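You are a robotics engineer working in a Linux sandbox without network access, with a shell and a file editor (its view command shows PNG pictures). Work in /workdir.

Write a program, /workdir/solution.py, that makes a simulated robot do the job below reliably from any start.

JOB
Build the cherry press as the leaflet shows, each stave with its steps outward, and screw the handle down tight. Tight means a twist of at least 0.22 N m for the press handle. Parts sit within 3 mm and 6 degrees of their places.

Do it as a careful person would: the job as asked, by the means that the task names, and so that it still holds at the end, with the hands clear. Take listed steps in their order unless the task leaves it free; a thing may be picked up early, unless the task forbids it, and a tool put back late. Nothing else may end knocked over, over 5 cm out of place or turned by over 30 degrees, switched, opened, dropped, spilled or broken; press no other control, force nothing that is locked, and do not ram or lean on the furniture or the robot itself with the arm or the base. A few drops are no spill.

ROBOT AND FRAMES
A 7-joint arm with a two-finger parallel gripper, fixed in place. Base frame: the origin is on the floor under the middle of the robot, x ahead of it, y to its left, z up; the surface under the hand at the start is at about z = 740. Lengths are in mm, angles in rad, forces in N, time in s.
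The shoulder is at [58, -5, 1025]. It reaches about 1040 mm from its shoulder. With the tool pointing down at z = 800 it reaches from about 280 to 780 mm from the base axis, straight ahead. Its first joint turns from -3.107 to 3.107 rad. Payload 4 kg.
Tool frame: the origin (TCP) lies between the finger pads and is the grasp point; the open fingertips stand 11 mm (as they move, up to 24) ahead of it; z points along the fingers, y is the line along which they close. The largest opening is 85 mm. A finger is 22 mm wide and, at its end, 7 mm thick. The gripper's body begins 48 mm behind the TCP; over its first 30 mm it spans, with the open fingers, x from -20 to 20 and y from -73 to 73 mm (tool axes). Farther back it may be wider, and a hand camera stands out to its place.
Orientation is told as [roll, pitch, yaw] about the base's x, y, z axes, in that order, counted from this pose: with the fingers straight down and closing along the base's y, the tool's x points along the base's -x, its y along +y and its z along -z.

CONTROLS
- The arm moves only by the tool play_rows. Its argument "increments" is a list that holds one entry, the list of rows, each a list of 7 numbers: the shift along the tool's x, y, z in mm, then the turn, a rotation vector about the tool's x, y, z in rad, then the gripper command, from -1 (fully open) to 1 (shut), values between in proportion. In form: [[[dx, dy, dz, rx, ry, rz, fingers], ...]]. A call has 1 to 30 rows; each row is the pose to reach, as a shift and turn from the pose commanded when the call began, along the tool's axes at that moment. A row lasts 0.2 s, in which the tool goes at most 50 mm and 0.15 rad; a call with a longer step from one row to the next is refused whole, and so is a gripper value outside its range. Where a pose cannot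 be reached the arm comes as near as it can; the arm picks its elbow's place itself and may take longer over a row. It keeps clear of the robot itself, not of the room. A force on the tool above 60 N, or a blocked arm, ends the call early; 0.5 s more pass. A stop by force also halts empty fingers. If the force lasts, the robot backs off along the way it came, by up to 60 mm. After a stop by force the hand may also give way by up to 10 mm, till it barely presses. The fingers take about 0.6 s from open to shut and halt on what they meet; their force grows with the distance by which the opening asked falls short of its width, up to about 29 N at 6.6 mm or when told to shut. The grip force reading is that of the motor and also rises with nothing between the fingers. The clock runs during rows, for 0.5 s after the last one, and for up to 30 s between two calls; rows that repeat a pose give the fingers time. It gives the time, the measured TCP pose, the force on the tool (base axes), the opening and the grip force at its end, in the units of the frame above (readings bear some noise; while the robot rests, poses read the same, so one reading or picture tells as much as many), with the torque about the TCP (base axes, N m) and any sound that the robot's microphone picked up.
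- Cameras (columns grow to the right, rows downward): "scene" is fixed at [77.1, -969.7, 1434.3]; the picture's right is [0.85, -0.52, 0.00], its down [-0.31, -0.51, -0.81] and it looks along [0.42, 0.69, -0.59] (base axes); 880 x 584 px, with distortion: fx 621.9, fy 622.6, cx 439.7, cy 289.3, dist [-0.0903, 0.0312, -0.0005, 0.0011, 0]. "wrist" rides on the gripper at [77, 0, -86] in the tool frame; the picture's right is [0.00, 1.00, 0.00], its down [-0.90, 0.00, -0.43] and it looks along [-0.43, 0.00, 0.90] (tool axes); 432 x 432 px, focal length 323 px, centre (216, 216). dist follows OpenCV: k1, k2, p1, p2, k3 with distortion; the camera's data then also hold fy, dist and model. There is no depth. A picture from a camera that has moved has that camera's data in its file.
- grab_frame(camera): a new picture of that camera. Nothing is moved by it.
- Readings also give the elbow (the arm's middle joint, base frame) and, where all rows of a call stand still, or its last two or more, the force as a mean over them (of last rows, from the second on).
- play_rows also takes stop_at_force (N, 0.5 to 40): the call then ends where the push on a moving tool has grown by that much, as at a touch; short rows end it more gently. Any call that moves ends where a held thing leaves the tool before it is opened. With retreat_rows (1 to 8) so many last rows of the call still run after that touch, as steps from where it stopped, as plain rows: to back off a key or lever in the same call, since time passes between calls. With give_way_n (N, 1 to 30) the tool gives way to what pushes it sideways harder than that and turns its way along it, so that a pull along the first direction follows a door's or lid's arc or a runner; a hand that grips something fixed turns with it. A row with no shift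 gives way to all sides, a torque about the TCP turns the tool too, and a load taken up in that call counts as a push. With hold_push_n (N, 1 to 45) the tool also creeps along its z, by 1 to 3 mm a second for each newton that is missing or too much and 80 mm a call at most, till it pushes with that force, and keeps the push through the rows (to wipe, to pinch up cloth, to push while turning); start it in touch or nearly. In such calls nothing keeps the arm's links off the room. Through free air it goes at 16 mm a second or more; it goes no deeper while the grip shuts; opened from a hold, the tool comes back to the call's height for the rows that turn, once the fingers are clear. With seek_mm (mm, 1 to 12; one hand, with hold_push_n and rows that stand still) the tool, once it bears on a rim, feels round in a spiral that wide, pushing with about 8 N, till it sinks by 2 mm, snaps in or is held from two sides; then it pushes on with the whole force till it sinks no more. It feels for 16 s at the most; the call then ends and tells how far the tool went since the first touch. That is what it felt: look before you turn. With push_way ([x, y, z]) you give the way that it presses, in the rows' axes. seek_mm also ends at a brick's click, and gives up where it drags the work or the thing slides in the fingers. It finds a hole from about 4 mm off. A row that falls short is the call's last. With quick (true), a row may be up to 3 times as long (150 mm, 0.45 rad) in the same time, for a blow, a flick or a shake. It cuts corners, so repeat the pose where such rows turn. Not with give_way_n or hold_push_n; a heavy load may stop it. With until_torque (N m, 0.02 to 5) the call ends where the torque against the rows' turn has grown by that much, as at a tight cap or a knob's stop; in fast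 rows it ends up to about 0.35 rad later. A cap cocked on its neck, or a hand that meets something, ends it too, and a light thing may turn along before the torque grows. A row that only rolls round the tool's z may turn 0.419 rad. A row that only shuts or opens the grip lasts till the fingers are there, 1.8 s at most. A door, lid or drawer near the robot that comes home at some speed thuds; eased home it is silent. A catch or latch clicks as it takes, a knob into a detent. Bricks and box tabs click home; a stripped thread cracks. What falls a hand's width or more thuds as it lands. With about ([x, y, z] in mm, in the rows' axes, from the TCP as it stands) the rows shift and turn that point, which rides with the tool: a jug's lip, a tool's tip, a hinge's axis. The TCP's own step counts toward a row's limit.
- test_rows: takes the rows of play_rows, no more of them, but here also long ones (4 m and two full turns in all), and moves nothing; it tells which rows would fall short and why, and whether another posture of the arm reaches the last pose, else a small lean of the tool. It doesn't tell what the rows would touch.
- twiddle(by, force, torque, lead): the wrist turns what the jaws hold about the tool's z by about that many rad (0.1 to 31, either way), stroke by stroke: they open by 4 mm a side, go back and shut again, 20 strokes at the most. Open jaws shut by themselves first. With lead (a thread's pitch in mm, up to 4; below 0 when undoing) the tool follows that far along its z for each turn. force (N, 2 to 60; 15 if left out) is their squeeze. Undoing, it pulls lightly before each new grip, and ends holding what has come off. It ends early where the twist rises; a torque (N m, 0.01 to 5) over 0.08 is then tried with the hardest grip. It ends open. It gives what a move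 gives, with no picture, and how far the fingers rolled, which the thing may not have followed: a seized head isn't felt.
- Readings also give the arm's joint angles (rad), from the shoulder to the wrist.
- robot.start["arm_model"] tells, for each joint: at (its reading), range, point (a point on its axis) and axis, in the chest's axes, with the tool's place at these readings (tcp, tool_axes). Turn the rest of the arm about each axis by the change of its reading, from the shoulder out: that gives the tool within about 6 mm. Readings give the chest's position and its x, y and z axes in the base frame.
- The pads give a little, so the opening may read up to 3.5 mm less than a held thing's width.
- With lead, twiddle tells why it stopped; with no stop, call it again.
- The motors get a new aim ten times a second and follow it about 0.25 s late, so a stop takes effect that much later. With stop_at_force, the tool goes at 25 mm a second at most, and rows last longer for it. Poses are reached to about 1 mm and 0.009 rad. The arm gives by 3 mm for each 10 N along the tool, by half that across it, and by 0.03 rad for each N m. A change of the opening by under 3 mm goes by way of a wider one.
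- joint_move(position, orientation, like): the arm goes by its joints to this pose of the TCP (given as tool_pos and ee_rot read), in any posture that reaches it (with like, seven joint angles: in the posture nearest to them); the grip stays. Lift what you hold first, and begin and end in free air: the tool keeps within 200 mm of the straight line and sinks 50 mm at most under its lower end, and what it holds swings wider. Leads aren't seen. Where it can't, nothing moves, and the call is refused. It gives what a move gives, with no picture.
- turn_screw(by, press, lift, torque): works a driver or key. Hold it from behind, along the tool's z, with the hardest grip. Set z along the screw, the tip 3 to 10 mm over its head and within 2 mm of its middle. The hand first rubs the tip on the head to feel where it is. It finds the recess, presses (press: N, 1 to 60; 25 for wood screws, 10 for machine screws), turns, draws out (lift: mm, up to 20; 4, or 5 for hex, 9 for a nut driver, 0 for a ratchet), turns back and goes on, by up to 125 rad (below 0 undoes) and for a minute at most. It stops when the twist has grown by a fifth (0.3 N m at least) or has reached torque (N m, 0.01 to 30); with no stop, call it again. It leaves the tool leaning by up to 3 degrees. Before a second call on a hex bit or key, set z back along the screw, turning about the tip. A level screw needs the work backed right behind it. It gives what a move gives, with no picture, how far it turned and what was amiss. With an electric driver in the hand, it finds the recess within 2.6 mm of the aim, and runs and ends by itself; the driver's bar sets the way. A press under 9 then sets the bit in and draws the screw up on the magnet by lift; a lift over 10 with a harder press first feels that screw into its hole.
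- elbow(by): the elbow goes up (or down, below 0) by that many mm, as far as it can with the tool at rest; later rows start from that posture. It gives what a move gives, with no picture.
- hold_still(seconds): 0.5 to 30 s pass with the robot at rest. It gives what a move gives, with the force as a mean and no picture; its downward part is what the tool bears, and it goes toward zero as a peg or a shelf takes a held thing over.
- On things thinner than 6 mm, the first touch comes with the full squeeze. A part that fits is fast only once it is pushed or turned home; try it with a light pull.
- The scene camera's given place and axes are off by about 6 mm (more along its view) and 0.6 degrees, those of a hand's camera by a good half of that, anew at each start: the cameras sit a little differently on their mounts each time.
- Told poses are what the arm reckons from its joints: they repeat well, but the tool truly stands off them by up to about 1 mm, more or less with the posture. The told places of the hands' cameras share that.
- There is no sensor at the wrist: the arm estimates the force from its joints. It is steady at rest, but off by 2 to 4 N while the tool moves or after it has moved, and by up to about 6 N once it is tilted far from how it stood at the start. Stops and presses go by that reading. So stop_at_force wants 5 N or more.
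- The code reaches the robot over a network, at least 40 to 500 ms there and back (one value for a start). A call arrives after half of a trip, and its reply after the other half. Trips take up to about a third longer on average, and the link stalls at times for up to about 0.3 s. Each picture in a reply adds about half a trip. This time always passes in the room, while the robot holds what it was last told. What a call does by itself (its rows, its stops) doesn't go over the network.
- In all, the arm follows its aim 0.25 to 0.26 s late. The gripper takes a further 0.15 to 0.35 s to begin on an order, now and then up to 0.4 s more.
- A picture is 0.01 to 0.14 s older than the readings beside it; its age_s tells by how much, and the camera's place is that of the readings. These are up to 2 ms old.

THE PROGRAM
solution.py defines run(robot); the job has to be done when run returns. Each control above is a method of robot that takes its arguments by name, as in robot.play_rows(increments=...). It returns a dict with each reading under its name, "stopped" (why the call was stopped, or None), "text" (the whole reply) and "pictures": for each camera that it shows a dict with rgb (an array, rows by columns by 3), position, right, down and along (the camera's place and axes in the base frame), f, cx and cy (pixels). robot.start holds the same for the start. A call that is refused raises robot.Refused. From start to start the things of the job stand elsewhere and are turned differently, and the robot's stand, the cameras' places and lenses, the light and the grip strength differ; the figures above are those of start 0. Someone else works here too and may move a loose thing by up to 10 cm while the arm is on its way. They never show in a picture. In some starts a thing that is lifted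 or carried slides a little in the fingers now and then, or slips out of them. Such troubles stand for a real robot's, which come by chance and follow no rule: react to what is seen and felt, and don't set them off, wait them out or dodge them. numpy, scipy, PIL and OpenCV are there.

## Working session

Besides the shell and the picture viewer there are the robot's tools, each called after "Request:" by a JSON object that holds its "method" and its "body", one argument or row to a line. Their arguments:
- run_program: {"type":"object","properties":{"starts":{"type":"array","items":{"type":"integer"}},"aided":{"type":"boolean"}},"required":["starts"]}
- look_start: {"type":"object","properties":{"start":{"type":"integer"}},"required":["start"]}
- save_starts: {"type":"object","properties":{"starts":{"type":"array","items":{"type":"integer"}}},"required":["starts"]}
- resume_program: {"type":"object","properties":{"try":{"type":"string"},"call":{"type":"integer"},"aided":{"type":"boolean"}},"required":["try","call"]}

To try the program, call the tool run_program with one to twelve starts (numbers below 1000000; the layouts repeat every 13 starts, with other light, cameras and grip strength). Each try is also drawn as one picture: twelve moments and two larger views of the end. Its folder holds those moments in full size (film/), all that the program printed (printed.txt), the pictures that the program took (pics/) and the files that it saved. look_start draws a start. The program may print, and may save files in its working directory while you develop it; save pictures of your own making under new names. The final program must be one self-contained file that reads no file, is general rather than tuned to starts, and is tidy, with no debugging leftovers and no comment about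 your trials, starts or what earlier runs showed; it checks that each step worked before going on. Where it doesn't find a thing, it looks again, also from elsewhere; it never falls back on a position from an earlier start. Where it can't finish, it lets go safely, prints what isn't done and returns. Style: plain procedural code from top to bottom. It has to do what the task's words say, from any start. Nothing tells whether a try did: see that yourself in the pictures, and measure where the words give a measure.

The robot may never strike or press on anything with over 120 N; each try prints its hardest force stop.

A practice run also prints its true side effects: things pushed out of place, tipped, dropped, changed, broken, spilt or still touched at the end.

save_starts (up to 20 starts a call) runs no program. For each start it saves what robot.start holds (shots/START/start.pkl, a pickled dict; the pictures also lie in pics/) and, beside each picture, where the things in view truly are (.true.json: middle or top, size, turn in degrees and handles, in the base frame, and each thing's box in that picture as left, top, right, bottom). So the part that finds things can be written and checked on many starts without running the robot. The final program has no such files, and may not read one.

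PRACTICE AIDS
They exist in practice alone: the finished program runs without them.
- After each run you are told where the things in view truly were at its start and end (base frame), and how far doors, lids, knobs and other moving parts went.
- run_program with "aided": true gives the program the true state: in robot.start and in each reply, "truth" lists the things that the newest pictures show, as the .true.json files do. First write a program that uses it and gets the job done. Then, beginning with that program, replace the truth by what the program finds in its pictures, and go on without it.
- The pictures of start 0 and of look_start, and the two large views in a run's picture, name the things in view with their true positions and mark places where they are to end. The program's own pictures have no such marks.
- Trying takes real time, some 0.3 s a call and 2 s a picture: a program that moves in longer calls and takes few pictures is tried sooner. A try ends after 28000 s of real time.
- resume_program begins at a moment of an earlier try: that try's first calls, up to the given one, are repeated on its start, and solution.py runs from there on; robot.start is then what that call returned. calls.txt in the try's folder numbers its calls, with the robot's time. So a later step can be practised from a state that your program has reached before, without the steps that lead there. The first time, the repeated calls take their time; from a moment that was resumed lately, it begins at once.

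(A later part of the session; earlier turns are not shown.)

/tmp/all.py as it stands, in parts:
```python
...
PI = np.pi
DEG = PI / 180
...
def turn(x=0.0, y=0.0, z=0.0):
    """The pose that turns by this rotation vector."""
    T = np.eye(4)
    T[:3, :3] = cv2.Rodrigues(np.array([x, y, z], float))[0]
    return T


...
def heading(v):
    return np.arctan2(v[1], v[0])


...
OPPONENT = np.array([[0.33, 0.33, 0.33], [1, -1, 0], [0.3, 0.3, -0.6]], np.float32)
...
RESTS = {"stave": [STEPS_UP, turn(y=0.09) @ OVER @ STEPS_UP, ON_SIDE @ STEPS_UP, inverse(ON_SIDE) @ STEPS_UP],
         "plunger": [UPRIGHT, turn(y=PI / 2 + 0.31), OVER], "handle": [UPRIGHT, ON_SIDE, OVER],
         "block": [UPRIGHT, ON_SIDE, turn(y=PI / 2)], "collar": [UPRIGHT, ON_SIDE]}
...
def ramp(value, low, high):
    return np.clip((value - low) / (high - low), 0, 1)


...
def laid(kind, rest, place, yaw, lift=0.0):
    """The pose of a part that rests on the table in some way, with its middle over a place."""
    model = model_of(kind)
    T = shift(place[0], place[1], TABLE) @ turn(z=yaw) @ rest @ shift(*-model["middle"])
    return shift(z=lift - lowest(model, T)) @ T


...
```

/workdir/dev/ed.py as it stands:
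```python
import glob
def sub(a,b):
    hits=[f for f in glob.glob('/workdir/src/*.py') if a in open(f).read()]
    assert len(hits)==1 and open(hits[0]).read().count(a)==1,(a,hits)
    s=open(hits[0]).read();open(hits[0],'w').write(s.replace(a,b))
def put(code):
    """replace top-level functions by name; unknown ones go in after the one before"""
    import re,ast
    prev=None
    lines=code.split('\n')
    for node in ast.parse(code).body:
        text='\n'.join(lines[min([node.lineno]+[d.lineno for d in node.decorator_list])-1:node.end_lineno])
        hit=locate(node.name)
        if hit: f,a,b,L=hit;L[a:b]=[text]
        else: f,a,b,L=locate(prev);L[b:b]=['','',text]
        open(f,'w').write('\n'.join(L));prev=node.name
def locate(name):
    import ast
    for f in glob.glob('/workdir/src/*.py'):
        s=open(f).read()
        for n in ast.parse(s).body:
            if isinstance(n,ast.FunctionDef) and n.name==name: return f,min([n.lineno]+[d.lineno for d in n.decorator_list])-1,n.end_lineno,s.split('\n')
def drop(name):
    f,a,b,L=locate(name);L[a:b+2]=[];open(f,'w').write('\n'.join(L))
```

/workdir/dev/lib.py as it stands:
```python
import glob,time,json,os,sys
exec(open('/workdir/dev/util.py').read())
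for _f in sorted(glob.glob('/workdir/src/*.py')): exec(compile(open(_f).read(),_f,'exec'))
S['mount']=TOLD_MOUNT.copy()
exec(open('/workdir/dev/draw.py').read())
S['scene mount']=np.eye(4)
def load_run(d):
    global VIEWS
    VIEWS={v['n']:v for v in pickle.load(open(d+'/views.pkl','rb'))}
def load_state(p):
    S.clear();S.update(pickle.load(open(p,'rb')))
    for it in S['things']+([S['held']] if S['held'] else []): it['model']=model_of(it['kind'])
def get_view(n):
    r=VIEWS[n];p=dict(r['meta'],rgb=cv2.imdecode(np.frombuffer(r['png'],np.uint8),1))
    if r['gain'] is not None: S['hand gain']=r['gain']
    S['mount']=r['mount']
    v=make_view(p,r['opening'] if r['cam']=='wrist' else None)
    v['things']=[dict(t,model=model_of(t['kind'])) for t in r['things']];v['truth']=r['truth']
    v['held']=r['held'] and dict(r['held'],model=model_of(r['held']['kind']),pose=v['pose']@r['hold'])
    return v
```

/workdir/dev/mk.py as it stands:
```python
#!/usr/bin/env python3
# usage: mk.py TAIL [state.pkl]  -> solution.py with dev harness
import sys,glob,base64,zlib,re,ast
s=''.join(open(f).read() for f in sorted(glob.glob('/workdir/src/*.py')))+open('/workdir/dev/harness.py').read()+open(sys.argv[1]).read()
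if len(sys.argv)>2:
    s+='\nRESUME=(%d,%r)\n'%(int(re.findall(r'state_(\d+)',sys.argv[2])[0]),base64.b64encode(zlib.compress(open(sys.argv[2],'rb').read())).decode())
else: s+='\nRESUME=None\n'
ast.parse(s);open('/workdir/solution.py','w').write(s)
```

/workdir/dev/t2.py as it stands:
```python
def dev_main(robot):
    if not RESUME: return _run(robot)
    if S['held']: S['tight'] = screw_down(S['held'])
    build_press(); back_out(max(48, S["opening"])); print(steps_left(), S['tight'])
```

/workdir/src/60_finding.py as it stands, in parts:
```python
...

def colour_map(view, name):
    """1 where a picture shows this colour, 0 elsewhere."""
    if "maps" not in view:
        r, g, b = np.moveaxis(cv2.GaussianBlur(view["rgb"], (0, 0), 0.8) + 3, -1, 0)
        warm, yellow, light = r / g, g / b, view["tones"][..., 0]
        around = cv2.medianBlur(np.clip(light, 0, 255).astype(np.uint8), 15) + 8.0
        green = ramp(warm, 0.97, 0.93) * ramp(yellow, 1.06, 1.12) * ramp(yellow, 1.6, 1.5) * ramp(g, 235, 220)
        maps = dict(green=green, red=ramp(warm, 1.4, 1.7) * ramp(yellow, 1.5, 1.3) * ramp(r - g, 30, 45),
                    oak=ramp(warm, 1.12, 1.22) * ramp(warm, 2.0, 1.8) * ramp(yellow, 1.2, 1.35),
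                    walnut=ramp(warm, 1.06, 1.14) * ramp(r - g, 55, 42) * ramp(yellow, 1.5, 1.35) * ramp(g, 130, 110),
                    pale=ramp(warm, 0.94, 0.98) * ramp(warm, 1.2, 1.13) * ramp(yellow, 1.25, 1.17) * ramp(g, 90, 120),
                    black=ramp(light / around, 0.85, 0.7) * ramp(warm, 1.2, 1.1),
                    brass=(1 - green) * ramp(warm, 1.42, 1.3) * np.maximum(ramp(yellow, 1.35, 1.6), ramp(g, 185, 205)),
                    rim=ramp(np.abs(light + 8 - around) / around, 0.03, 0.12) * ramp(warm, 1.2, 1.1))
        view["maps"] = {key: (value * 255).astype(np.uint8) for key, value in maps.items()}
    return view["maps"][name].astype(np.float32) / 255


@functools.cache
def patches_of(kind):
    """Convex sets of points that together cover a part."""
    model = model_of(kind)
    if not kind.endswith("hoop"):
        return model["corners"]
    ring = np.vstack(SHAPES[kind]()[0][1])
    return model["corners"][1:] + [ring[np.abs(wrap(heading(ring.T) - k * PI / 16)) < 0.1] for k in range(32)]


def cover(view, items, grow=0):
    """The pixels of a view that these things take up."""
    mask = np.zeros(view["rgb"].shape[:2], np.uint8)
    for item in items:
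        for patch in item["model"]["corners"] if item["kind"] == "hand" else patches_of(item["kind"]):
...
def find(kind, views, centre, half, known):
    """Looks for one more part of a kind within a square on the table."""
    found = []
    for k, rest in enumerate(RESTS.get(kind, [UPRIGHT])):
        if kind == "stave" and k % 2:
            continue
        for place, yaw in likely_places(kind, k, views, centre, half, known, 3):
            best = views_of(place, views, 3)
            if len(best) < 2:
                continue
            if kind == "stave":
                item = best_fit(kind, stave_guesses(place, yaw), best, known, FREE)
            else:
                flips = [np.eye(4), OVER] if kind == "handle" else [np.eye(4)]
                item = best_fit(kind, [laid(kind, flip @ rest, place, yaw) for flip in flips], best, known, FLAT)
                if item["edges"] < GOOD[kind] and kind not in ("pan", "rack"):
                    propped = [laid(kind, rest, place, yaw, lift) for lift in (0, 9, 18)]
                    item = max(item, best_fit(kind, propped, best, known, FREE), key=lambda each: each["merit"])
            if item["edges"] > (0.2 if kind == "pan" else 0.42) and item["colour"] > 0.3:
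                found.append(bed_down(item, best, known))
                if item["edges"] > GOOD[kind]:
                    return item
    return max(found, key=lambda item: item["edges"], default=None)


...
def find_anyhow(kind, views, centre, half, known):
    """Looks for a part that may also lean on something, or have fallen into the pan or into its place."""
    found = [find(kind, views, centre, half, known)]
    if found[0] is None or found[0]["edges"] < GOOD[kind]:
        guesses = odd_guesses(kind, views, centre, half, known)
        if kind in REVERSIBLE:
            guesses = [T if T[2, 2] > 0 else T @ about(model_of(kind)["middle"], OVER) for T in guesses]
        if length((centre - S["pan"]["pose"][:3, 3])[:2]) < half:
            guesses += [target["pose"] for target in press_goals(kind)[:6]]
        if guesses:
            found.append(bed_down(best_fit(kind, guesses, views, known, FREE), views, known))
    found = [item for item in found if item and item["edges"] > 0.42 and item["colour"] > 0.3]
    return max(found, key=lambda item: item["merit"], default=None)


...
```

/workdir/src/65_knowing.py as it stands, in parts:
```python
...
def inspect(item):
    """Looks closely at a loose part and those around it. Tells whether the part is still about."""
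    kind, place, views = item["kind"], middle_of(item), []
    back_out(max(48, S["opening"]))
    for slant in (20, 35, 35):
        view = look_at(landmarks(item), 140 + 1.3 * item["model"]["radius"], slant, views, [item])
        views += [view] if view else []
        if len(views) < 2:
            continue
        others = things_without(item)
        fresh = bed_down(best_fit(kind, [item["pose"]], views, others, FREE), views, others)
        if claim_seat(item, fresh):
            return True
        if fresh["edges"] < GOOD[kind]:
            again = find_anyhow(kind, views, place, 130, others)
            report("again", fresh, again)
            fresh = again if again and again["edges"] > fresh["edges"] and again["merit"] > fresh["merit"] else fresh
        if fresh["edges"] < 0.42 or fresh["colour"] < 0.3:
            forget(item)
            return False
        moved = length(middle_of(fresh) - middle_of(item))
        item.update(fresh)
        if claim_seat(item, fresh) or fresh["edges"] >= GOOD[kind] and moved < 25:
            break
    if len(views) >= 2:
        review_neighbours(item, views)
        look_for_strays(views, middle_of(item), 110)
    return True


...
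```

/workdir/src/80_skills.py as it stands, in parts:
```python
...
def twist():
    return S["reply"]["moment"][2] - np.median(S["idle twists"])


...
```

View /workdir/v/a.png

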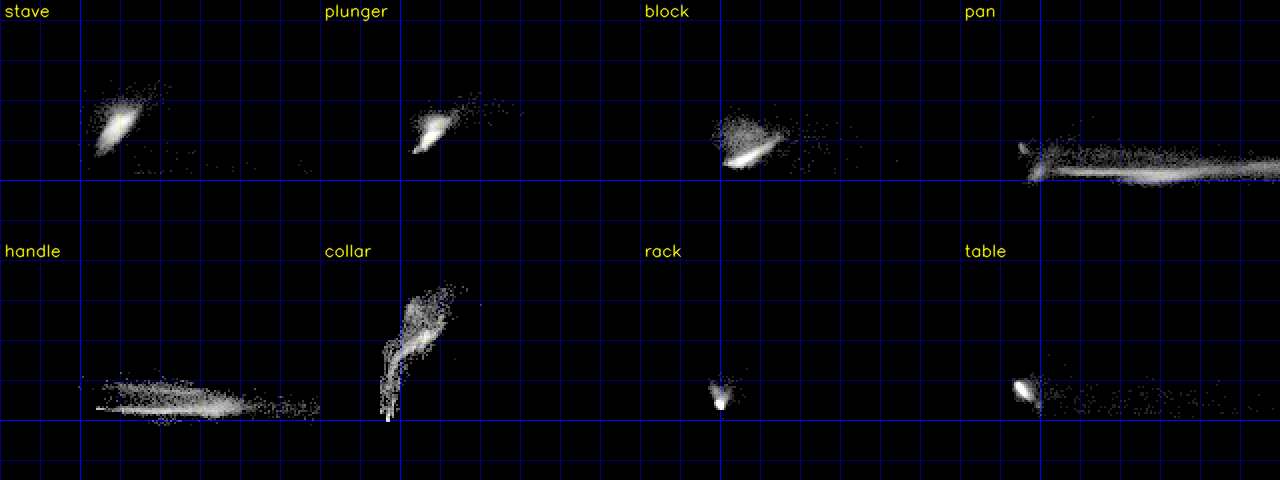

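```bash
cd /workdir && cat > dev/confuse.py <<'EOF'
exec(open('/workdir/dev/lib.py').read())
P=pickle.load(open('/tmp/pix.pkl','rb'))
_g=cv2.GaussianBlur;cv2.GaussianBlur=lambda a,*k:a
for k in ['stave','plunger','block','pan','handle','collar','rack','table']:
    out=[]
    vs=[dict(rgb=(x[k]-3)[None].astype(np.float32),tones=(x[k]-3)[None]@OPPONENT.T) for x in P.values() if k in x]
    for c in ['oak','walnut','red','brass','pale','green']:
        m=[colour_map(v,c).mean() for v in vs];out.append('%s %.2f-%.2f'%(c,min(m),max(m)))
    print('%-8s'%k,' '.join(out))
EOF
python3 dev/confuse.py; cat > /tmp/e4.py <<'EOF'
exec(open('/workdir/dev/ed.py').read())
put('''
def colour_map(view, name):
    """1 where a picture shows this colour, 0 elsewhere."""
    if "maps" not in view:
        r, g, b = np.moveaxis(cv2.GaussianBlur(view["rgb"], (0, 0), 0.8) + 3, -1, 0)
        warm, yellow, light = r / g, g / b, view["tones"][..., 0]
        tint = np.array([r - g, g - b - 0.035 * (r + g + b)]) / (r + g + b)
        hue, vivid = heading(tint) / DEG, np.hypot(*tint)
        nearby = cv2.medianBlur(np.clip(light, 0, 255).astype(np.uint8), 15) + 8.0
        green = ramp(warm, 0.97, 0.93) * ramp(yellow, 1.06, 1.12) * ramp(yellow, 1.6, 1.5) * ramp(g, 235, 220)
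        maps = dict(green=green, red=ramp(np.abs(hue), 24, 16) * ramp(vivid, 0.05, 0.09) * ramp(r - g, 28, 42),
                    oak=ramp(hue, 24, 32) * ramp(hue, 68, 58) * ramp(vivid, 0.03, 0.055),
                    walnut=ramp(warm, 1.05, 1.12) * ramp(r - g, 55, 42) * ramp(yellow, 1.55, 1.4) * ramp(g, 135, 115),
                    pale=ramp(warm, 0.94, 0.98) * ramp(warm, 1.2, 1.13) * ramp(yellow, 1.25, 1.17) * ramp(g, 90, 120),
                    black=ramp(light / nearby, 0.85, 0.7) * ramp(warm, 1.2, 1.1),
                    brass=(1 - green) * ramp(warm, 1.42, 1.3) * np.maximum(ramp(yellow, 1.35, 1.6), ramp(g, 185, 205)),
                    rim=ramp(np.abs(light + 8 - nearby) / nearby, 0.03, 0.12) * ramp(warm, 1.2, 1.1))
        view["maps"] = {key: (value * 255).astype(np.uint8) for key, value in maps.items()}
    return view["maps"][name].astype(np.float32) / 255


def stave_guesses(place, yaw):
    """Flat or on edge, either way round, level or propped up at one end."""
    slopes = [(0, 0), (0, 16), (0.24, 0), (-0.24, 0)]
    return [laid("stave", turn(y=pitch) @ rest, place, yaw + flip, lift)
            for k, rest in enumerate(RESTS["stave"]) for pitch, lift in slopes[:4 if k < 2 else 1] for flip in (0, PI)]


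def is_real(item):
    """Tells whether a judged fit is good enough to be believed."""
    return item["edges"] > (0.2 if item["kind"] == "pan" else 0.42) and item["colour"] > (0.1 if item["edges"] > 0.7 else 0.3)
''')
sub('if item["edges"] > (0.2 if kind == "pan" else 0.42) and item["colour"] > 0.3:','if is_real(item):')
sub('if item and item["edges"] > 0.42 and item["colour"] > 0.3]','if item and is_real(item)]')
sub('if fresh["edges"] < 0.42 or fresh["colour"] < 0.3:','if not is_real(fresh):')
import re,glob
s=open('/workdir/src/80_skills.py').read();open('/workdir/src/80_skills.py','w').write(s.replace('twist()','twist_now()'))
EOF
python3 /tmp/e4.py; python3 dev/confuse.py;  export OMP_NUM_THREADS=1; (python3 dev/det.py "014_start[0-5]" & python3 dev/det.py "014_start[6-9]" "014_start1?"; wait) | cut -c1-100;  python3 dev/mk.py dev/t2.py
```

```text
stave    oak 0.85-0.99 walnut 0.00-0.07 red 0.00-0.01 brass 0.64-0.86 pale 0.00-0.00 green 0.00-0.00
plunger  oak 0.52-0.98 walnut 0.04-0.24 red 0.00-0.00 brass 0.31-0.67 pale 0.00-0.00 green 0.00-0.00
block    oak 0.09-0.30 walnut 0.59-0.97 red 0.00-0.01 brass 0.00-0.09 pale 0.00-0.23 green 0.00-0.00
pan      oak 0.00-0.02 walnut 0.28-0.37 red 0.63-0.82 brass 0.00-0.01 pale 0.00-0.03 green 0.00-0.05
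handle   oak 0.02-0.14 walnut 0.17-0.30 red 0.45-0.88 brass 0.00-0.20 pale 0.00-0.14 green 0.00-0.00
collar   oak 0.15-0.40 walnut 0.00-0.00 red 0.00-0.00 brass 0.85-1.00 pale 0.00-0.07 green 0.00-0.15
rack     oak 0.00-0.00 walnut 0.00-0.00 red 0.00-0.00 brass 0.15-0.38 pale 0.89-0.95 green 0.00-0.01
table    oak 0.00-0.00 walnut 0.00-0.02 red 0.00-0.02 brass 0.00-0.06 pale 0.00-0.02 green 0.91-1.00
stave    oak 0.98-1.00 walnut 0.02-0.11 red 0.00-0.02 brass 0.64-0.86 pale 0.00-0.00 green 0.00-0.00
plunger  oak 0.97-1.00 walnut 0.16-0.45 red 0.00-0.00 brass 0.31-0.67 pale 0.00-0.00 green 0.00-0.00
block    oak 0.04-0.17 walnut 0.68-0.98 red 0.00-0.01 brass 0.00-0.09 pale 0.00-0.23 green 0.00-0.00
pan      oak 0.00-0.01 walnut 0.29-0.38 red 0.74-0.87 brass 0.00-0.01 pale 0.00-0.03 green 0.00-0.05
handle   oak 0.00-0.01 walnut 0.18-0.33 red 0.58-0.92 brass 0.00-0.20 pale 0.00-0.14 green 0.00-0.00
collar   oak 0.00-0.13 walnut 0.00-0.00 red 0.00-0.00 brass 0.85-1.00 pale 0.00-0.07 green 0.00-0.15
rack     oak 0.00-0.01 walnut 0.00-0.01 red 0.00-0.00 brass 0.15-0.38 pale 0.89-0.95 green 0.00-0.01
table    oak 0.00-0.00 walnut 0.00-0.02 red 0.00-0.02 brass 0.00-0.06 pale 0.00-0.02 green 0.91-1.00
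runs/014_start6 17 t27 outline [ -580. -1068.   354.  -693.]
runs/014_start7 17 t27 outline [  304.  -820.  -431. -1011.]
runs/014_start8 17 t27 outline [  354.  -785.  -474. -1061.]
runs/014_start9 17 t26 outline [ -672. -1075.   354.  -580.]
runs/014_start10 17 t25 outline [-284. -967.  247. -982.]
runs/014_start11 17 t26 outline [ -474. -1004.   297.  -771.]
runs/014_start0 17 t26 outline [ -770. -1080.   350.  -470.]
   stave  e0.85 c0.91 (455,108) d[-0.8 0.7 6.2] yaw 179.9 tilt 88.5/95 up1.0
runs/014_start1 17 t31 outline [ -580. -1170.   460.  -680.]
runs/014_start2 17 t30 outline [ -580. -1068.   354.  -686.]
   narrow e0.61 c0.66 (657,263) d[1.1 1.4 11.1] yaw -0.2 tilt 2.5/0 up-0.0
runs/014_start3 17 t38 outline [  301.  -833.  -435. -1020.]
runs/014_start4 17 t29 outline [ 250. -690. -580. -970.]
runs/014_start5 17 t24 outline [ -643. -1018.   304.  -629.]
```

Request:
{"method": "run_program", "body": {
  "starts": [104,105,106,107,108,109,110,111,112,113,114,115],
  "aided": true
}}

```text
start 104: the program ran to its end; ended at 2384 s after 1196 calls; force stops 0; side effects: cp ram is still touched; picture: runs/016_start104/film.png
truly, at the start (base frame, mm): cherry press pan middle [592.0, -177.0, 844.0], turned 87.0 degrees; oak stave middle [455.0, 108.0, 747.0], turned 154.0 degrees; oak stave middle [771.0, -98.0, 749.0], turned 105.0 degrees; oak stave middle [783.0, 82.0, 749.0], turned 43.0 degrees; oak stave middle [485.0, 33.0, 749.0], turned 13.0 degrees; oak stave middle [466.0, 166.0, 763.0], turned -16.0 degrees; oak stave middle [665.0, 247.0, 749.0], turned -113.0 degrees; oak stave middle [830.0, 86.0, 757.0], turned -59.0 degrees; oak stave middle [423.0, -117.0, 749.0], turned -93.0 degrees; wide hoop middle [433.0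, -476.0, 748.0], turned 70.0 degrees; narrow hoop middle [645.0, -380.0, 748.0], turned -90.0 degrees; pressing plunger middle [724.0, -582.0, 790.0], turned -76.0 degrees; spacer block middle [387.0, 131.0, 748.0], turned 178.0 degrees; spacer block middle [492.0, 317.0, 748.0], turned -156.0 degrees; thrust collar middle [411.0, -260.0, 746.0], turned -64.0 degrees; press handle middle [553.0, -671.0, 756.0], turned 128.0 degrees
truly, at the end (base frame, mm): cherry press pan middle [592.0, -177.0, 844.0], turned 87.0 degrees; oak stave middle [620.0, -138.0, 845.0], turned -49.0 degrees; oak stave middle [535.0, -214.0, 844.0], turned 132.0 degrees; oak stave middle [574.0, -233.0, 845.0], turned 177.0 degrees; oak stave middle [540.0, -133.0, 844.0], turned 42.0 degrees; oak stave middle [521.0, -172.0, 845.0], turned 87.0 degrees; oak stave middle [581.0, -118.0, 844.0], turned -3.0 degrees; oak stave middle [634.0, -178.0, 845.0], turned -93.0 degrees; oak stave middle [616.0, -218.0, 845.0], turned -138.0 degrees; wide hoop middle [577.0, -175.0, 830.0], turned 87.0 degrees; narrow hoop middle [577.0, -175.0, 875.0], turned -93.0 degrees; pressing plunger middle [577.0, -176.0, 864.0], turned 123.0 degrees; spacer block middle [387.0, 131.0, 748.0], turned 178.0 degrees; spacer block middle [492.0, 317.0, 748.0], turned -156.0 degrees; thrust collar middle [411.0, -260.0, 746.0], turned -64.0 degrees; press handle middle [553.0, -671.0, 756.0], turned 128.0 degrees
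(most recent call last):
  File "solution.py", line 2255, in run
    dev_main(spy)
    ~~~~~~~~^^^^^
  File "solution.py", line 2263, in dev_main
    if not RESUME: return _run(robot)
                          ~~~~^^^^^^^
  File "solution.py", line 2185, in run
    build_press()
    ~~~~~~~~~~~^^
  File "solution.py", line 2175, in build_press
    if not steps_left() or not build_in(steps_left()[0]):
                               ~~~~~~~~^^^^^^^^^^^^^^^^^
  File "solution.py", line 2159, in build_in
    advance(item)
    ~~~~~~~^^^^^^
  File "solution.py", line 2123, in advance
    target, leave = deliver(plan["goals"]) if pick(item, plan["grasp"]) else (None, None)
                    ~~~~~~~^^^^^^^^^^^^^^^
  File "solution.py", line 1996, in deliver
    if let_down(shift(*offsets.pop(0)) @ pose, target["drop"]):
       ~~~~~~~~^^^^^^^^^^^^^^^^^^^^^^^^^^^^^^^^^^^^^^^^^^^^^^^
  File "solution.py", line 1969, in let_down
    creep(corners + [(shift(z=height) @ T, 2.5)], 9)
    ~~~~~^^^^^^^^^^^^^^^^^^^^^^^^^^^^^^^^^^^^^^^^^^^
  File "solution.py", line 1834, in creep
    return play(poses[1:], stop_at_force=force)
  File "solution.py", line 592, in play
    reply = note(S["robot"].play_rows(increments=[rows], **options))
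                 ~~~~~~~~~~~~~~~~~~~~^^^^^^^^^^^^^^^^^^^^^^^^^^^^^^
  File "solution.py", line 2221, in g
    if time.time() - D['t0'] > CAP: raise TimeoutError('dev cap')
                                    ^^^^^^^^^^^^^^^^^^^^^^^^^^^^^
TimeoutError: dev cap

calls 1196 real 3005 cpu 228

start 105: the program ran to its end; ended at 2465 s after 1204 calls; force stops 0; side effects: none; picture: runs/016_start105/film.png
truly, at the start (base frame, mm): cherry press pan middle [689.0, 55.0, 844.0], turned -89.0 degrees; oak stave middle [908.0, 347.0, 749.0], turned -24.0 degrees; oak stave middle [581.0, 319.0, 759.0], turned 160.0 degrees; oak stave middle [685.0, 459.0, 749.0], turned -104.0 degrees; oak stave middle [717.0, 190.0, 749.0], turned -92.0 degrees; oak stave middle [738.0, 495.0, 749.0], turned -109.0 degrees; oak stave middle [578.0, 260.0, 749.0], turned -13.0 degrees; oak stave middle [468.0, 262.0, 749.0], turned -165.0 degrees; oak stave middle [649.0, 223.0, 767.0], turned 171.0 degrees; wide hoop middle [568.0, -169.0, 748.0], turned 2.0 degrees; narrow hoop middle [765.0, -152.0, 748.0], turned -96.0 degrees; pressing plunger middle [701.0, -338.0, 790.0], turned 111.0 degrees; spacer block middle [512.0, 143.0, 748.0], turned -152.0 degrees; spacer block middle [549.0, 445.0, 748.0], turned 69.0 degrees; thrust collar middle [501.0, -38.0, 746.0], turned -72.0 degrees; press handle middle [574.0, -483.0, 756.0], turned -29.0 degrees
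truly, at the end (base frame, mm): cherry press pan middle [688.0, 55.0, 844.0], turned -89.0 degrees; oak stave middle [741.0, 97.0, 844.0], turned -44.0 degrees; oak stave middle [701.0, 112.0, 844.0], turned 1.0 degrees; oak stave middle [759.0, 57.0, 845.0], turned -89.0 degrees; oak stave middle [661.0, 94.0, 844.0], turned 47.0 degrees; oak stave middle [743.0, 16.0, 844.0], turned -133.0 degrees; oak stave middle [663.0, 15.0, 844.0], turned 136.0 degrees; oak stave middle [703.0, -1.0, 844.0], turned -178.0 degrees; oak stave middle [645.0, 54.0, 845.0], turned 91.0 degrees; wide hoop middle [701.0, 55.0, 830.0], turned 91.0 degrees; narrow hoop middle [702.0, 55.0, 875.0], turned -89.0 degrees; pressing plunger middle [702.0, 55.0, 840.0], turned 144.0 degrees; spacer block middle [703.0, 56.0, 914.0], turned -179.0 degrees; spacer block middle [701.0, 55.0, 898.0], turned 91.0 degrees; thrust collar middle [702.0, 56.0, 928.0], turned -76.0 degrees; press handle middle [702.0, 56.0, 950.0], turned 24.0 degrees
The stave slipped out of the fingers.
The stave slipped out of the fingers.
The stave slipped out of the fingers.
The press is built and its handle is tight.
calls 1199 real 2958 cpu 365

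start 106: the program ran to its end; ended at 2729 s after 1381 calls; force stops 0; side effects: none; picture: runs/016_start106/film.png
truly, at the start (base frame, mm): cherry press pan middle [466.0, 366.0, 844.0], turned -41.0 degrees; oak stave middle [44.0, 483.0, 749.0], turned -71.0 degrees; oak stave middle [578.0, 523.0, 749.0], turned 79.0 degrees; oak stave middle [314.0, 794.0, 749.0], turned 102.0 degrees; oak stave middle [472.0, 591.0, 749.0], turned -30.0 degrees; oak stave middle [121.0, 497.0, 760.0], turned -36.0 degrees; oak stave middle [59.0, 677.0, 749.0], turned 36.0 degrees; oak stave middle [176.0, 349.0, 749.0], turned -70.0 degrees; oak stave middle [472.0, 512.0, 749.0], turned 77.0 degrees; wide hoop middle [542.0, 127.0, 748.0], turned -30.0 degrees; narrow hoop middle [657.0, 264.0, 748.0], turned -46.0 degrees; pressing plunger middle [848.0, 186.0, 790.0], turned -123.0 degrees; spacer block middle [234.0, 447.0, 748.0], turned -38.0 degrees; spacer block middle [125.0, 449.0, 748.0], turned 146.0 degrees; thrust collar middle [326.0, 261.0, 746.0], turned -29.0 degrees; press handle middle [733.0, -17.0, 756.0], turned 97.0 degrees
truly, at the end (base frame, mm): cherry press pan middle [466.0, 366.0, 844.0], turned -41.0 degrees; oak stave middle [532.0, 380.0, 844.0], turned -87.0 degrees; oak stave middle [479.0, 319.0, 844.0], turned -176.0 degrees; oak stave middle [472.0, 434.0, 845.0], turned 4.0 degrees; oak stave middle [433.0, 414.0, 845.0], turned 49.0 degrees; oak stave middle [438.0, 334.0, 845.0], turned 138.0 degrees; oak stave middle [512.0, 420.0, 845.0], turned -41.0 degrees; oak stave middle [518.0, 339.0, 845.0], turned -131.0 degrees; oak stave middle [419.0, 373.0, 845.0], turned 94.0 degrees; wide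 hoop middle [476.0, 376.0, 830.0], turned -41.0 degrees; narrow hoop middle [476.0, 377.0, 875.0], turned -41.0 degrees; pressing plunger middle [515.0, 182.0, 790.0], turned -105.0 degrees; spacer block middle [234.0, 447.0, 748.0], turned -38.0 degrees; spacer block middle [125.0, 448.0, 748.0], turned 146.0 degrees; thrust collar middle [326.0, 261.0, 746.0], turned -29.0 degrees; press handle middle [733.0, -17.0, 756.0], turned 97.0 degrees
The stave slipped out of the fingers.
The stave slipped out of the fingers.
The stave slipped out of the fingers.
The plunger slipped out of the fingers.
The plunger slipped out of the fingers.
The plunger slipped out of the fingers.
er(item["kind"], apply(S["tool"] @ S["in hand"], item["model"]["middle"]))
    ~~~~~~~^^^^^^^^^^^^^^^^^^^^^^^^^^^^^^^^^^^^^^^^^^^^^^^^^^^^^^^^^^^^^^^^^^^^^^^^
  File "solution.py", line 1410, in recover
    views = look_around(points, 290, (0, 35, 35), S["things"])
  File "solution.py", line 1274, in look_around
    view = look_at(points, distance, slant, views, ignore, twist)
  File "solution.py", line 869, in look_at
    if travel(T):
       ~~~~~~^^^
  File "solution.py", line 837, in travel
    return all(go_leg(a, b) for a, b in zip(corners, corners[1:])) and (entry is T or glide(T, 0.45))
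           ~~~^^^^^^^^^^^^^^^^^^^^^^^^^^^^^^^^^^^^^^^^^^^^^^^^^^^^
  File "solution.py", line 837, in <genexpr>
    return all(go_leg(a, b) for a, b in zip(corners, corners[1:])) and (entry is T or glide(T, 0.45))
               ~~~~~~^^^^^^
  File "solution.py", line 815, in go_leg
    arrived = swing_to(b) if plain else None
              ~~~~~~~~^^^
  File "solution.py", line 799, in swing_to
    note(S["robot"].joint_move(position=T[:3, 3].tolist(), orientation=angles.tolist(),
         ~~~~~~~~~~~~~~~~~~~~~^^^^^^^^^^^^^^^^^^^^^^^^^^^^^^^^^^^^^^^^^^^^^^^^^^^^^^^^^
                               like=np.insert(q, 2, 0).tolist()))
                               ^^^^^^^^^^^^^^^^^^^^^^^^^^^^^^^^^
  File "solution.py", line 2221, in g
    if time.time() - D['t0'] > CAP: raise TimeoutError('dev cap')
                                    ^^^^^^^^^^^^^^^^^^^^^^^^^^^^^
TimeoutError: dev cap

calls 1375 real 3001 cpu 287

start 107: the program ran to its end; ended at 1544 s after 894 calls; force stops 0; side effects: none; picture: runs/016_start107/film.png
truly, at the start (base frame, mm): cherry press pan middle [520.0, 238.0, 844.0], turned -45.0 degrees; oak stave middle [126.0, 344.0, 749.0], turned -108.0 degrees; oak stave middle [618.0, 371.0, 749.0], turned -25.0 degrees; oak stave middle [226.0, 603.0, 749.0], turned -148.0 degrees; oak stave middle [584.0, 484.0, 755.0], turned -147.0 degrees; oak stave middle [283.0, 617.0, 757.0], turned 77.0 degrees; oak stave middle [405.0, 139.0, 749.0], turned -20.0 degrees; oak stave middle [578.0, 444.0, 749.0], turned 150.0 degrees; oak stave middle [576.0, 60.0, 749.0], turned -16.0 degrees; wide hoop middle [663.0, -76.0, 748.0], turned 127.0 degrees; narrow hoop middle [745.0, 135.0, 748.0], turned -126.0 degrees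; pressing plunger middle [847.0, 19.0, 790.0], turned 86.0 degrees; spacer block middle [260.0, 259.0, 748.0], turned 11.0 degrees; spacer block middle [144.0, 430.0, 748.0], turned 60.0 degrees; thrust collar middle [370.0, 145.0, 746.0], turned 118.0 degrees; press handle middle [812.0, -188.0, 756.0], turned 120.0 degrees
truly, at the end (base frame, mm): cherry press pan middle [520.0, 238.0, 844.0], turned -45.0 degrees; oak stave middle [571.0, 207.0, 844.0], turned -135.0 degrees; oak stave middle [490.0, 208.0, 845.0], turned 135.0 degrees; oak stave middle [588.0, 248.0, 844.0], turned -90.0 degrees; oak stave middle [531.0, 304.0, 844.0], turned 0.0 degrees; oak stave middle [571.0, 288.0, 845.0], turned -45.0 degrees; oak stave middle [474.0, 248.0, 844.0], turned 90.0 degrees; oak stave middle [531.0, 190.0, 844.0], turned -180.0 degrees; oak stave middle [491.0, 288.0, 845.0], turned 45.0 degrees; wide hoop middle [531.0, 248.0, 830.0], turned 135.0 degrees; narrow hoop middle [531.0, 247.0, 875.0], turned -45.0 degrees; pressing plunger middle [531.0, 247.0, 840.0], turned 107.0 degrees; spacer block middle [531.0, 248.0, 914.0], turned 45.0 degrees; spacer block middle [531.0, 247.0, 898.0], turned -45.0 degrees; thrust collar middle [531.0, 248.0, 928.0], turned 144.0 degrees; press handle middle [530.0, 248.0, 950.0], turned 128.0 degrees
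The press is built and its handle is tight.
calls 891 real 1645 cpu 150

start 108: the program ran to its end; ended at 2080 s after 1061 calls; force stops 0; side effects: none; picture: runs/016_start108/film.png
truly, at the start (base frame, mm): cherry press pan middle [492.0, -40.0, 844.0], turned -90.0 degrees; oak stave middle [616.0, 411.0, 749.0], turned 91.0 degrees; oak stave middle [401.0, 40.0, 749.0], turned -4.0 degrees; oak stave middle [750.0, 157.0, 749.0], turned 5.0 degrees; oak stave middle [668.0, 262.0, 757.0], turned -42.0 degrees; oak stave middle [537.0, 342.0, 759.0], turned 165.0 degrees; oak stave middle [699.0, 183.0, 747.0], turned -169.0 degrees; oak stave middle [323.0, 225.0, 749.0], turned -93.0 degrees; oak stave middle [711.0, -36.0, 749.0], turned -44.0 degrees; wide hoop middle [368.0, -309.0, 748.0], turned -6.0 degrees; narrow hoop middle [569.0, -323.0, 748.0], turned -80.0 degrees; pressing plunger middle [556.0, -559.0, 790.0], turned 53.0 degrees; spacer block middle [321.0, 53.0, 748.0], turned -164.0 degrees; spacer block middle [329.0, 308.0, 748.0], turned 65.0 degrees; thrust collar middle [298.0, -73.0, 746.0], turned 80.0 degrees; press handle middle [412.0, -573.0, 756.0], turned -136.0 degrees
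truly, at the end (base frame, mm): cherry press pan middle [492.0, -40.0, 844.0], turned -90.0 degrees; oak stave middle [507.0, 18.0, 844.0], turned 0.0 degrees; oak stave middle [547.0, -80.0, 844.0], turned -135.0 degrees; oak stave middle [450.0, -39.0, 845.0], turned 90.0 degrees; oak stave middle [507.0, -96.0, 845.0], turned -180.0 degrees; oak stave middle [466.0, -79.0, 844.0], turned 135.0 degrees; oak stave middle [564.0, -39.0, 845.0], turned -90.0 degrees; oak stave middle [466.0, 1.0, 844.0], turned 46.0 degrees; wide hoop middle [507.0, -39.0, 830.0], turned 90.0 degrees; narrow hoop middle [506.0, -39.0, 875.0], turned -90.0 degrees; pressing plunger middle [507.0, -39.0, 840.0], turned 158.0 degrees; spacer block middle [507.0, -38.0, 898.0], turned -90.0 degrees; spacer block middle [507.0, -39.0, 914.0], turned 0.0 degrees; thrust collar middle [507.0, -40.0, 928.0], turned 50.0 degrees; press handle middle [506.0, -40.0, 950.0], turned -125.0 degrees; stave holder middle [525.0, 223.0, 749.0], turned -89.0 degrees
The press is built and its handle is tight.
calls 1061 real 2189 cpu 223

start 109: the program ran to its end; ended at 2666 s after 1249 calls; force stops 0; side effects: cp pan is still touched; cp ram is still touched; picture: runs/016_start109/film.png
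truly, at the start (base frame, mm): cherry press pan middle [381.0, -388.0, 844.0], turned -135.0 degrees; oak stave middle [370.0, -271.0, 749.0], turned -58.0 degrees; oak stave middle [644.0, -350.0, 758.0], turned -149.0 degrees; oak stave middle [503.0, -302.0, 761.0], turned 138.0 degrees; oak stave middle [742.0, -330.0, 749.0], turned -80.0 degrees; oak stave middle [411.0, -83.0, 749.0], turned 107.0 degrees; oak stave middle [757.0, -218.0, 749.0], turned 111.0 degrees; oak stave middle [575.0, -450.0, 749.0], turned -114.0 degrees; oak stave middle [258.0, -281.0, 749.0], turned 118.0 degrees; wide hoop middle [145.0, -446.0, 748.0], turned -25.0 degrees; narrow hoop middle [272.0, -589.0, 748.0], turned -137.0 degrees; pressing plunger middle [124.0, -766.0, 790.0], turned -71.0 degrees; spacer block middle [436.0, -153.0, 748.0], turned -132.0 degrees; spacer block middle [581.0, -24.0, 748.0], turned 22.0 degrees; thrust collar middle [368.0, -195.0, 746.0], turned -53.0 degrees; press handle middle [-4.0, -577.0, 756.0], turned 39.0 degrees
truly, at the end (base frame, mm): cherry press pan middle [381.0, -388.0, 844.0], turned -135.0 degrees; oak stave middle [431.0, -359.0, 845.0], turned -45.0 degrees; oak stave middle [431.0, -439.0, 845.0], turned -135.0 degrees; oak stave middle [350.0, -359.0, 845.0], turned 45.0 degrees; oak stave middle [350.0, -439.0, 845.0], turned 134.0 degrees; oak stave middle [390.0, -456.0, 845.0], turned 179.0 degrees; oak stave middle [447.0, -399.0, 845.0], turned -91.0 degrees; oak stave middle [391.0, -342.0, 845.0], turned 0.0 degrees; oak stave middle [334.0, -399.0, 845.0], turned 90.0 degrees; wide hoop middle [390.0, -399.0, 830.0], turned 45.0 degrees; narrow hoop middle [390.0, -398.0, 875.0], turned -135.0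 degrees; pressing plunger middle [390.0, -399.0, 849.0], turned 56.0 degrees; spacer block middle [436.0, -153.0, 748.0], turned -132.0 degrees; spacer block middle [581.0, -24.0, 748.0], turned 22.0 degrees; thrust collar middle [369.0, -196.0, 746.0], turned -54.0 degrees; press handle middle [-4.0, -577.0, 756.0], turned 39.0 degrees
The stave slipped out of the fingers.
The stave slipped out of the fingers.
Traceback (most recent call last):
  File "solution.py", line 2255, in run
    dev_main(spy)
    ~~~~~~~~^^^^^
  File "solution.py", line 2263, in dev_main
    if not RESUME: return _run(robot)
                          ~~~~^^^^^^^
  File "solution.py", line 2185, in run
    build_press()
    ~~~~~~~~~~~^^
  File "solution.py", line 2175, in build_press
    if not steps_left() or not build_in(steps_left()[0]):
                               ~~~~~~~~^^^^^^^^^^^^^^^^^
  File "solution.py", line 2159, in build_in
    advance(item)
    ~~~~~~~^^^^^^
  File "solution.py", line 2123, in advance
    target, leave = deliver(plan["goals"]) if pick(item, plan["grasp"]) else (None, None)
                    ~~~~~~~^^^^^^^^^^^^^^^
  File "solution.py", line 1998, in deliver
    glide(shift(z=max(5, above - S["tool"][2, 3])) @ S["tool"], 0.3)
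    ~~~~~^^^^^^^^^^^^^^^^^^^^^^^^^^^^^^^^^^^^^^^^^^^^^^^^^^^^^^^^^^^
  File "solution.py", line 619, in glide
    return play(paced([S["aim"], T], speed), **options)
  File "solution.py", line 592, in play
    reply = note(S["robot"].play_rows(increments=[rows], **options))
                 ~~~~~~~~~~~~~~~~~~~~^^^^^^^^^^^^^^^^^^^^^^^^^^^^^^
  File "solution.py", line 2221, in g
    if time.time() - D['t0'] > CAP: raise TimeoutError('dev cap')
                                    ^^^^^^^^^^^^^^^^^^^^^^^^^^^^^
TimeoutError: dev cap

calls 1248 real 3002 cpu 257

start 110: the program ran to its end; ended at 2431 s after 1263 calls; force stops 0; side effects: cp ram is still touched; picture: runs/016_start110/film.png
truly, at the start (base frame, mm): cherry press pan middle [450.0, 379.0, 844.0], turned -45.0 degrees; oak stave middle [437.0, 545.0, 749.0], turned -32.0 degrees; oak stave middle [311.0, 782.0, 749.0], turned 110.0 degrees; oak stave middle [130.0, 711.0, 749.0], turned -43.0 degrees; oak stave middle [325.0, 451.0, 749.0], turned -45.0 degrees; oak stave middle [605.0, 569.0, 749.0], turned 13.0 degrees; oak stave middle [201.0, 401.0, 749.0], turned -92.0 degrees; oak stave middle [206.0, 478.0, 749.0], turned -157.0 degrees; oak stave middle [601.0, 441.0, 752.0], turned -42.0 degrees; wide hoop middle [505.0, 176.0, 748.0], turned -138.0 degrees; narrow hoop middle [739.0, 244.0, 748.0], turned 140.0 degrees; pressing plunger middle [725.0, -78.0, 790.0], turned -123.0 degrees; spacer block middle [323.0, 292.0, 748.0], turned 145.0 degrees; spacer block middle [92.0, 550.0, 748.0], turned -149.0 degrees; thrust collar middle [100.0, 436.0, 746.0], turned 0.0 degrees; press handle middle [622.0, 40.0, 756.0], turned -121.0 degrees
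truly, at the end (base frame, mm): cherry press pan middle [449.0, 379.0, 844.0], turned -45.0 degrees; oak stave middle [459.0, 446.0, 845.0], turned 0.0 degrees; oak stave middle [499.0, 348.0, 845.0], turned -135.0 degrees; oak stave middle [517.0, 390.0, 845.0], turned -90.0 degrees; oak stave middle [419.0, 429.0, 845.0], turned 45.0 degrees; oak stave middle [500.0, 430.0, 845.0], turned -45.0 degrees; oak stave middle [403.0, 389.0, 845.0], turned 90.0 degrees; oak stave middle [459.0, 333.0, 845.0], turned 180.0 degrees; oak stave middle [419.0, 349.0, 845.0], turned 135.0 degrees; wide hoop middle [459.0, 389.0, 830.0], turned -45.0 degrees; narrow hoop middle [459.0, 390.0, 875.0], turned 135.0 degrees; pressing plunger middle [461.0, 389.0, 1021.0], turned -58.0 degrees; spacer block middle [323.0, 292.0, 748.0], turned 145.0 degrees; spacer block middle [92.0, 550.0, 748.0], turned -149.0 degrees; thrust collar middle [100.0, 436.0, 746.0], turned 0.0 degrees; press handle middle [622.0, 40.0, 756.0], turned -121.0 degrees
y", line 2175, in build_press
    if not steps_left() or not build_in(steps_left()[0]):
                               ~~~~~~~~^^^^^^^^^^^^^^^^^
  File "solution.py", line 2159, in build_in
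    advance(item)
    ~~~~~~~^^^^^^
  File "solution.py", line 2123, in advance
    target, leave = deliver(plan["goals"]) if pick(item, plan["grasp"]) else (None, None)
                    ~~~~~~~^^^^^^^^^^^^^^^
  File "solution.py", line 1991, in deliver
    pose = hover_over(target)
  File "solution.py", line 1948, in hover_over
    if outside is None or not travel(outside):
                              ~~~~~~^^^^^^^^^
  File "solution.py", line 837, in travel
    return all(go_leg(a, b) for a, b in zip(corners, corners[1:])) and (entry is T or glide(T, 0.45))
           ~~~^^^^^^^^^^^^^^^^^^^^^^^^^^^^^^^^^^^^^^^^^^^^^^^^^^^^
  File "solution.py", line 837, in <genexpr>
    return all(go_leg(a, b) for a, b in zip(corners, corners[1:])) and (entry is T or glide(T, 0.45))
               ~~~~~~^^^^^^
  File "solution.py", line 812, in go_leg
    return play(paced([S["aim"]] + [pose_for(q)[0] for q in chain([a, b])[1:]], 0.8))
  File "solution.py", line 592, in play
    reply = note(S["robot"].play_rows(increments=[rows], **options))
                 ~~~~~~~~~~~~~~~~~~~~^^^^^^^^^^^^^^^^^^^^^^^^^^^^^^
  File "solution.py", line 2221, in g
    if time.time() - D['t0'] > CAP: raise TimeoutError('dev cap')
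                                    ^^^^^^^^^^^^^^^^^^^^^^^^^^^^^
TimeoutError: dev cap

calls 1263 real 3002 cpu 270

start 111: the program ran to its end; ended at 2487 s after 1444 calls; force stops 0; side effects: none; picture: runs/016_start111/film.png
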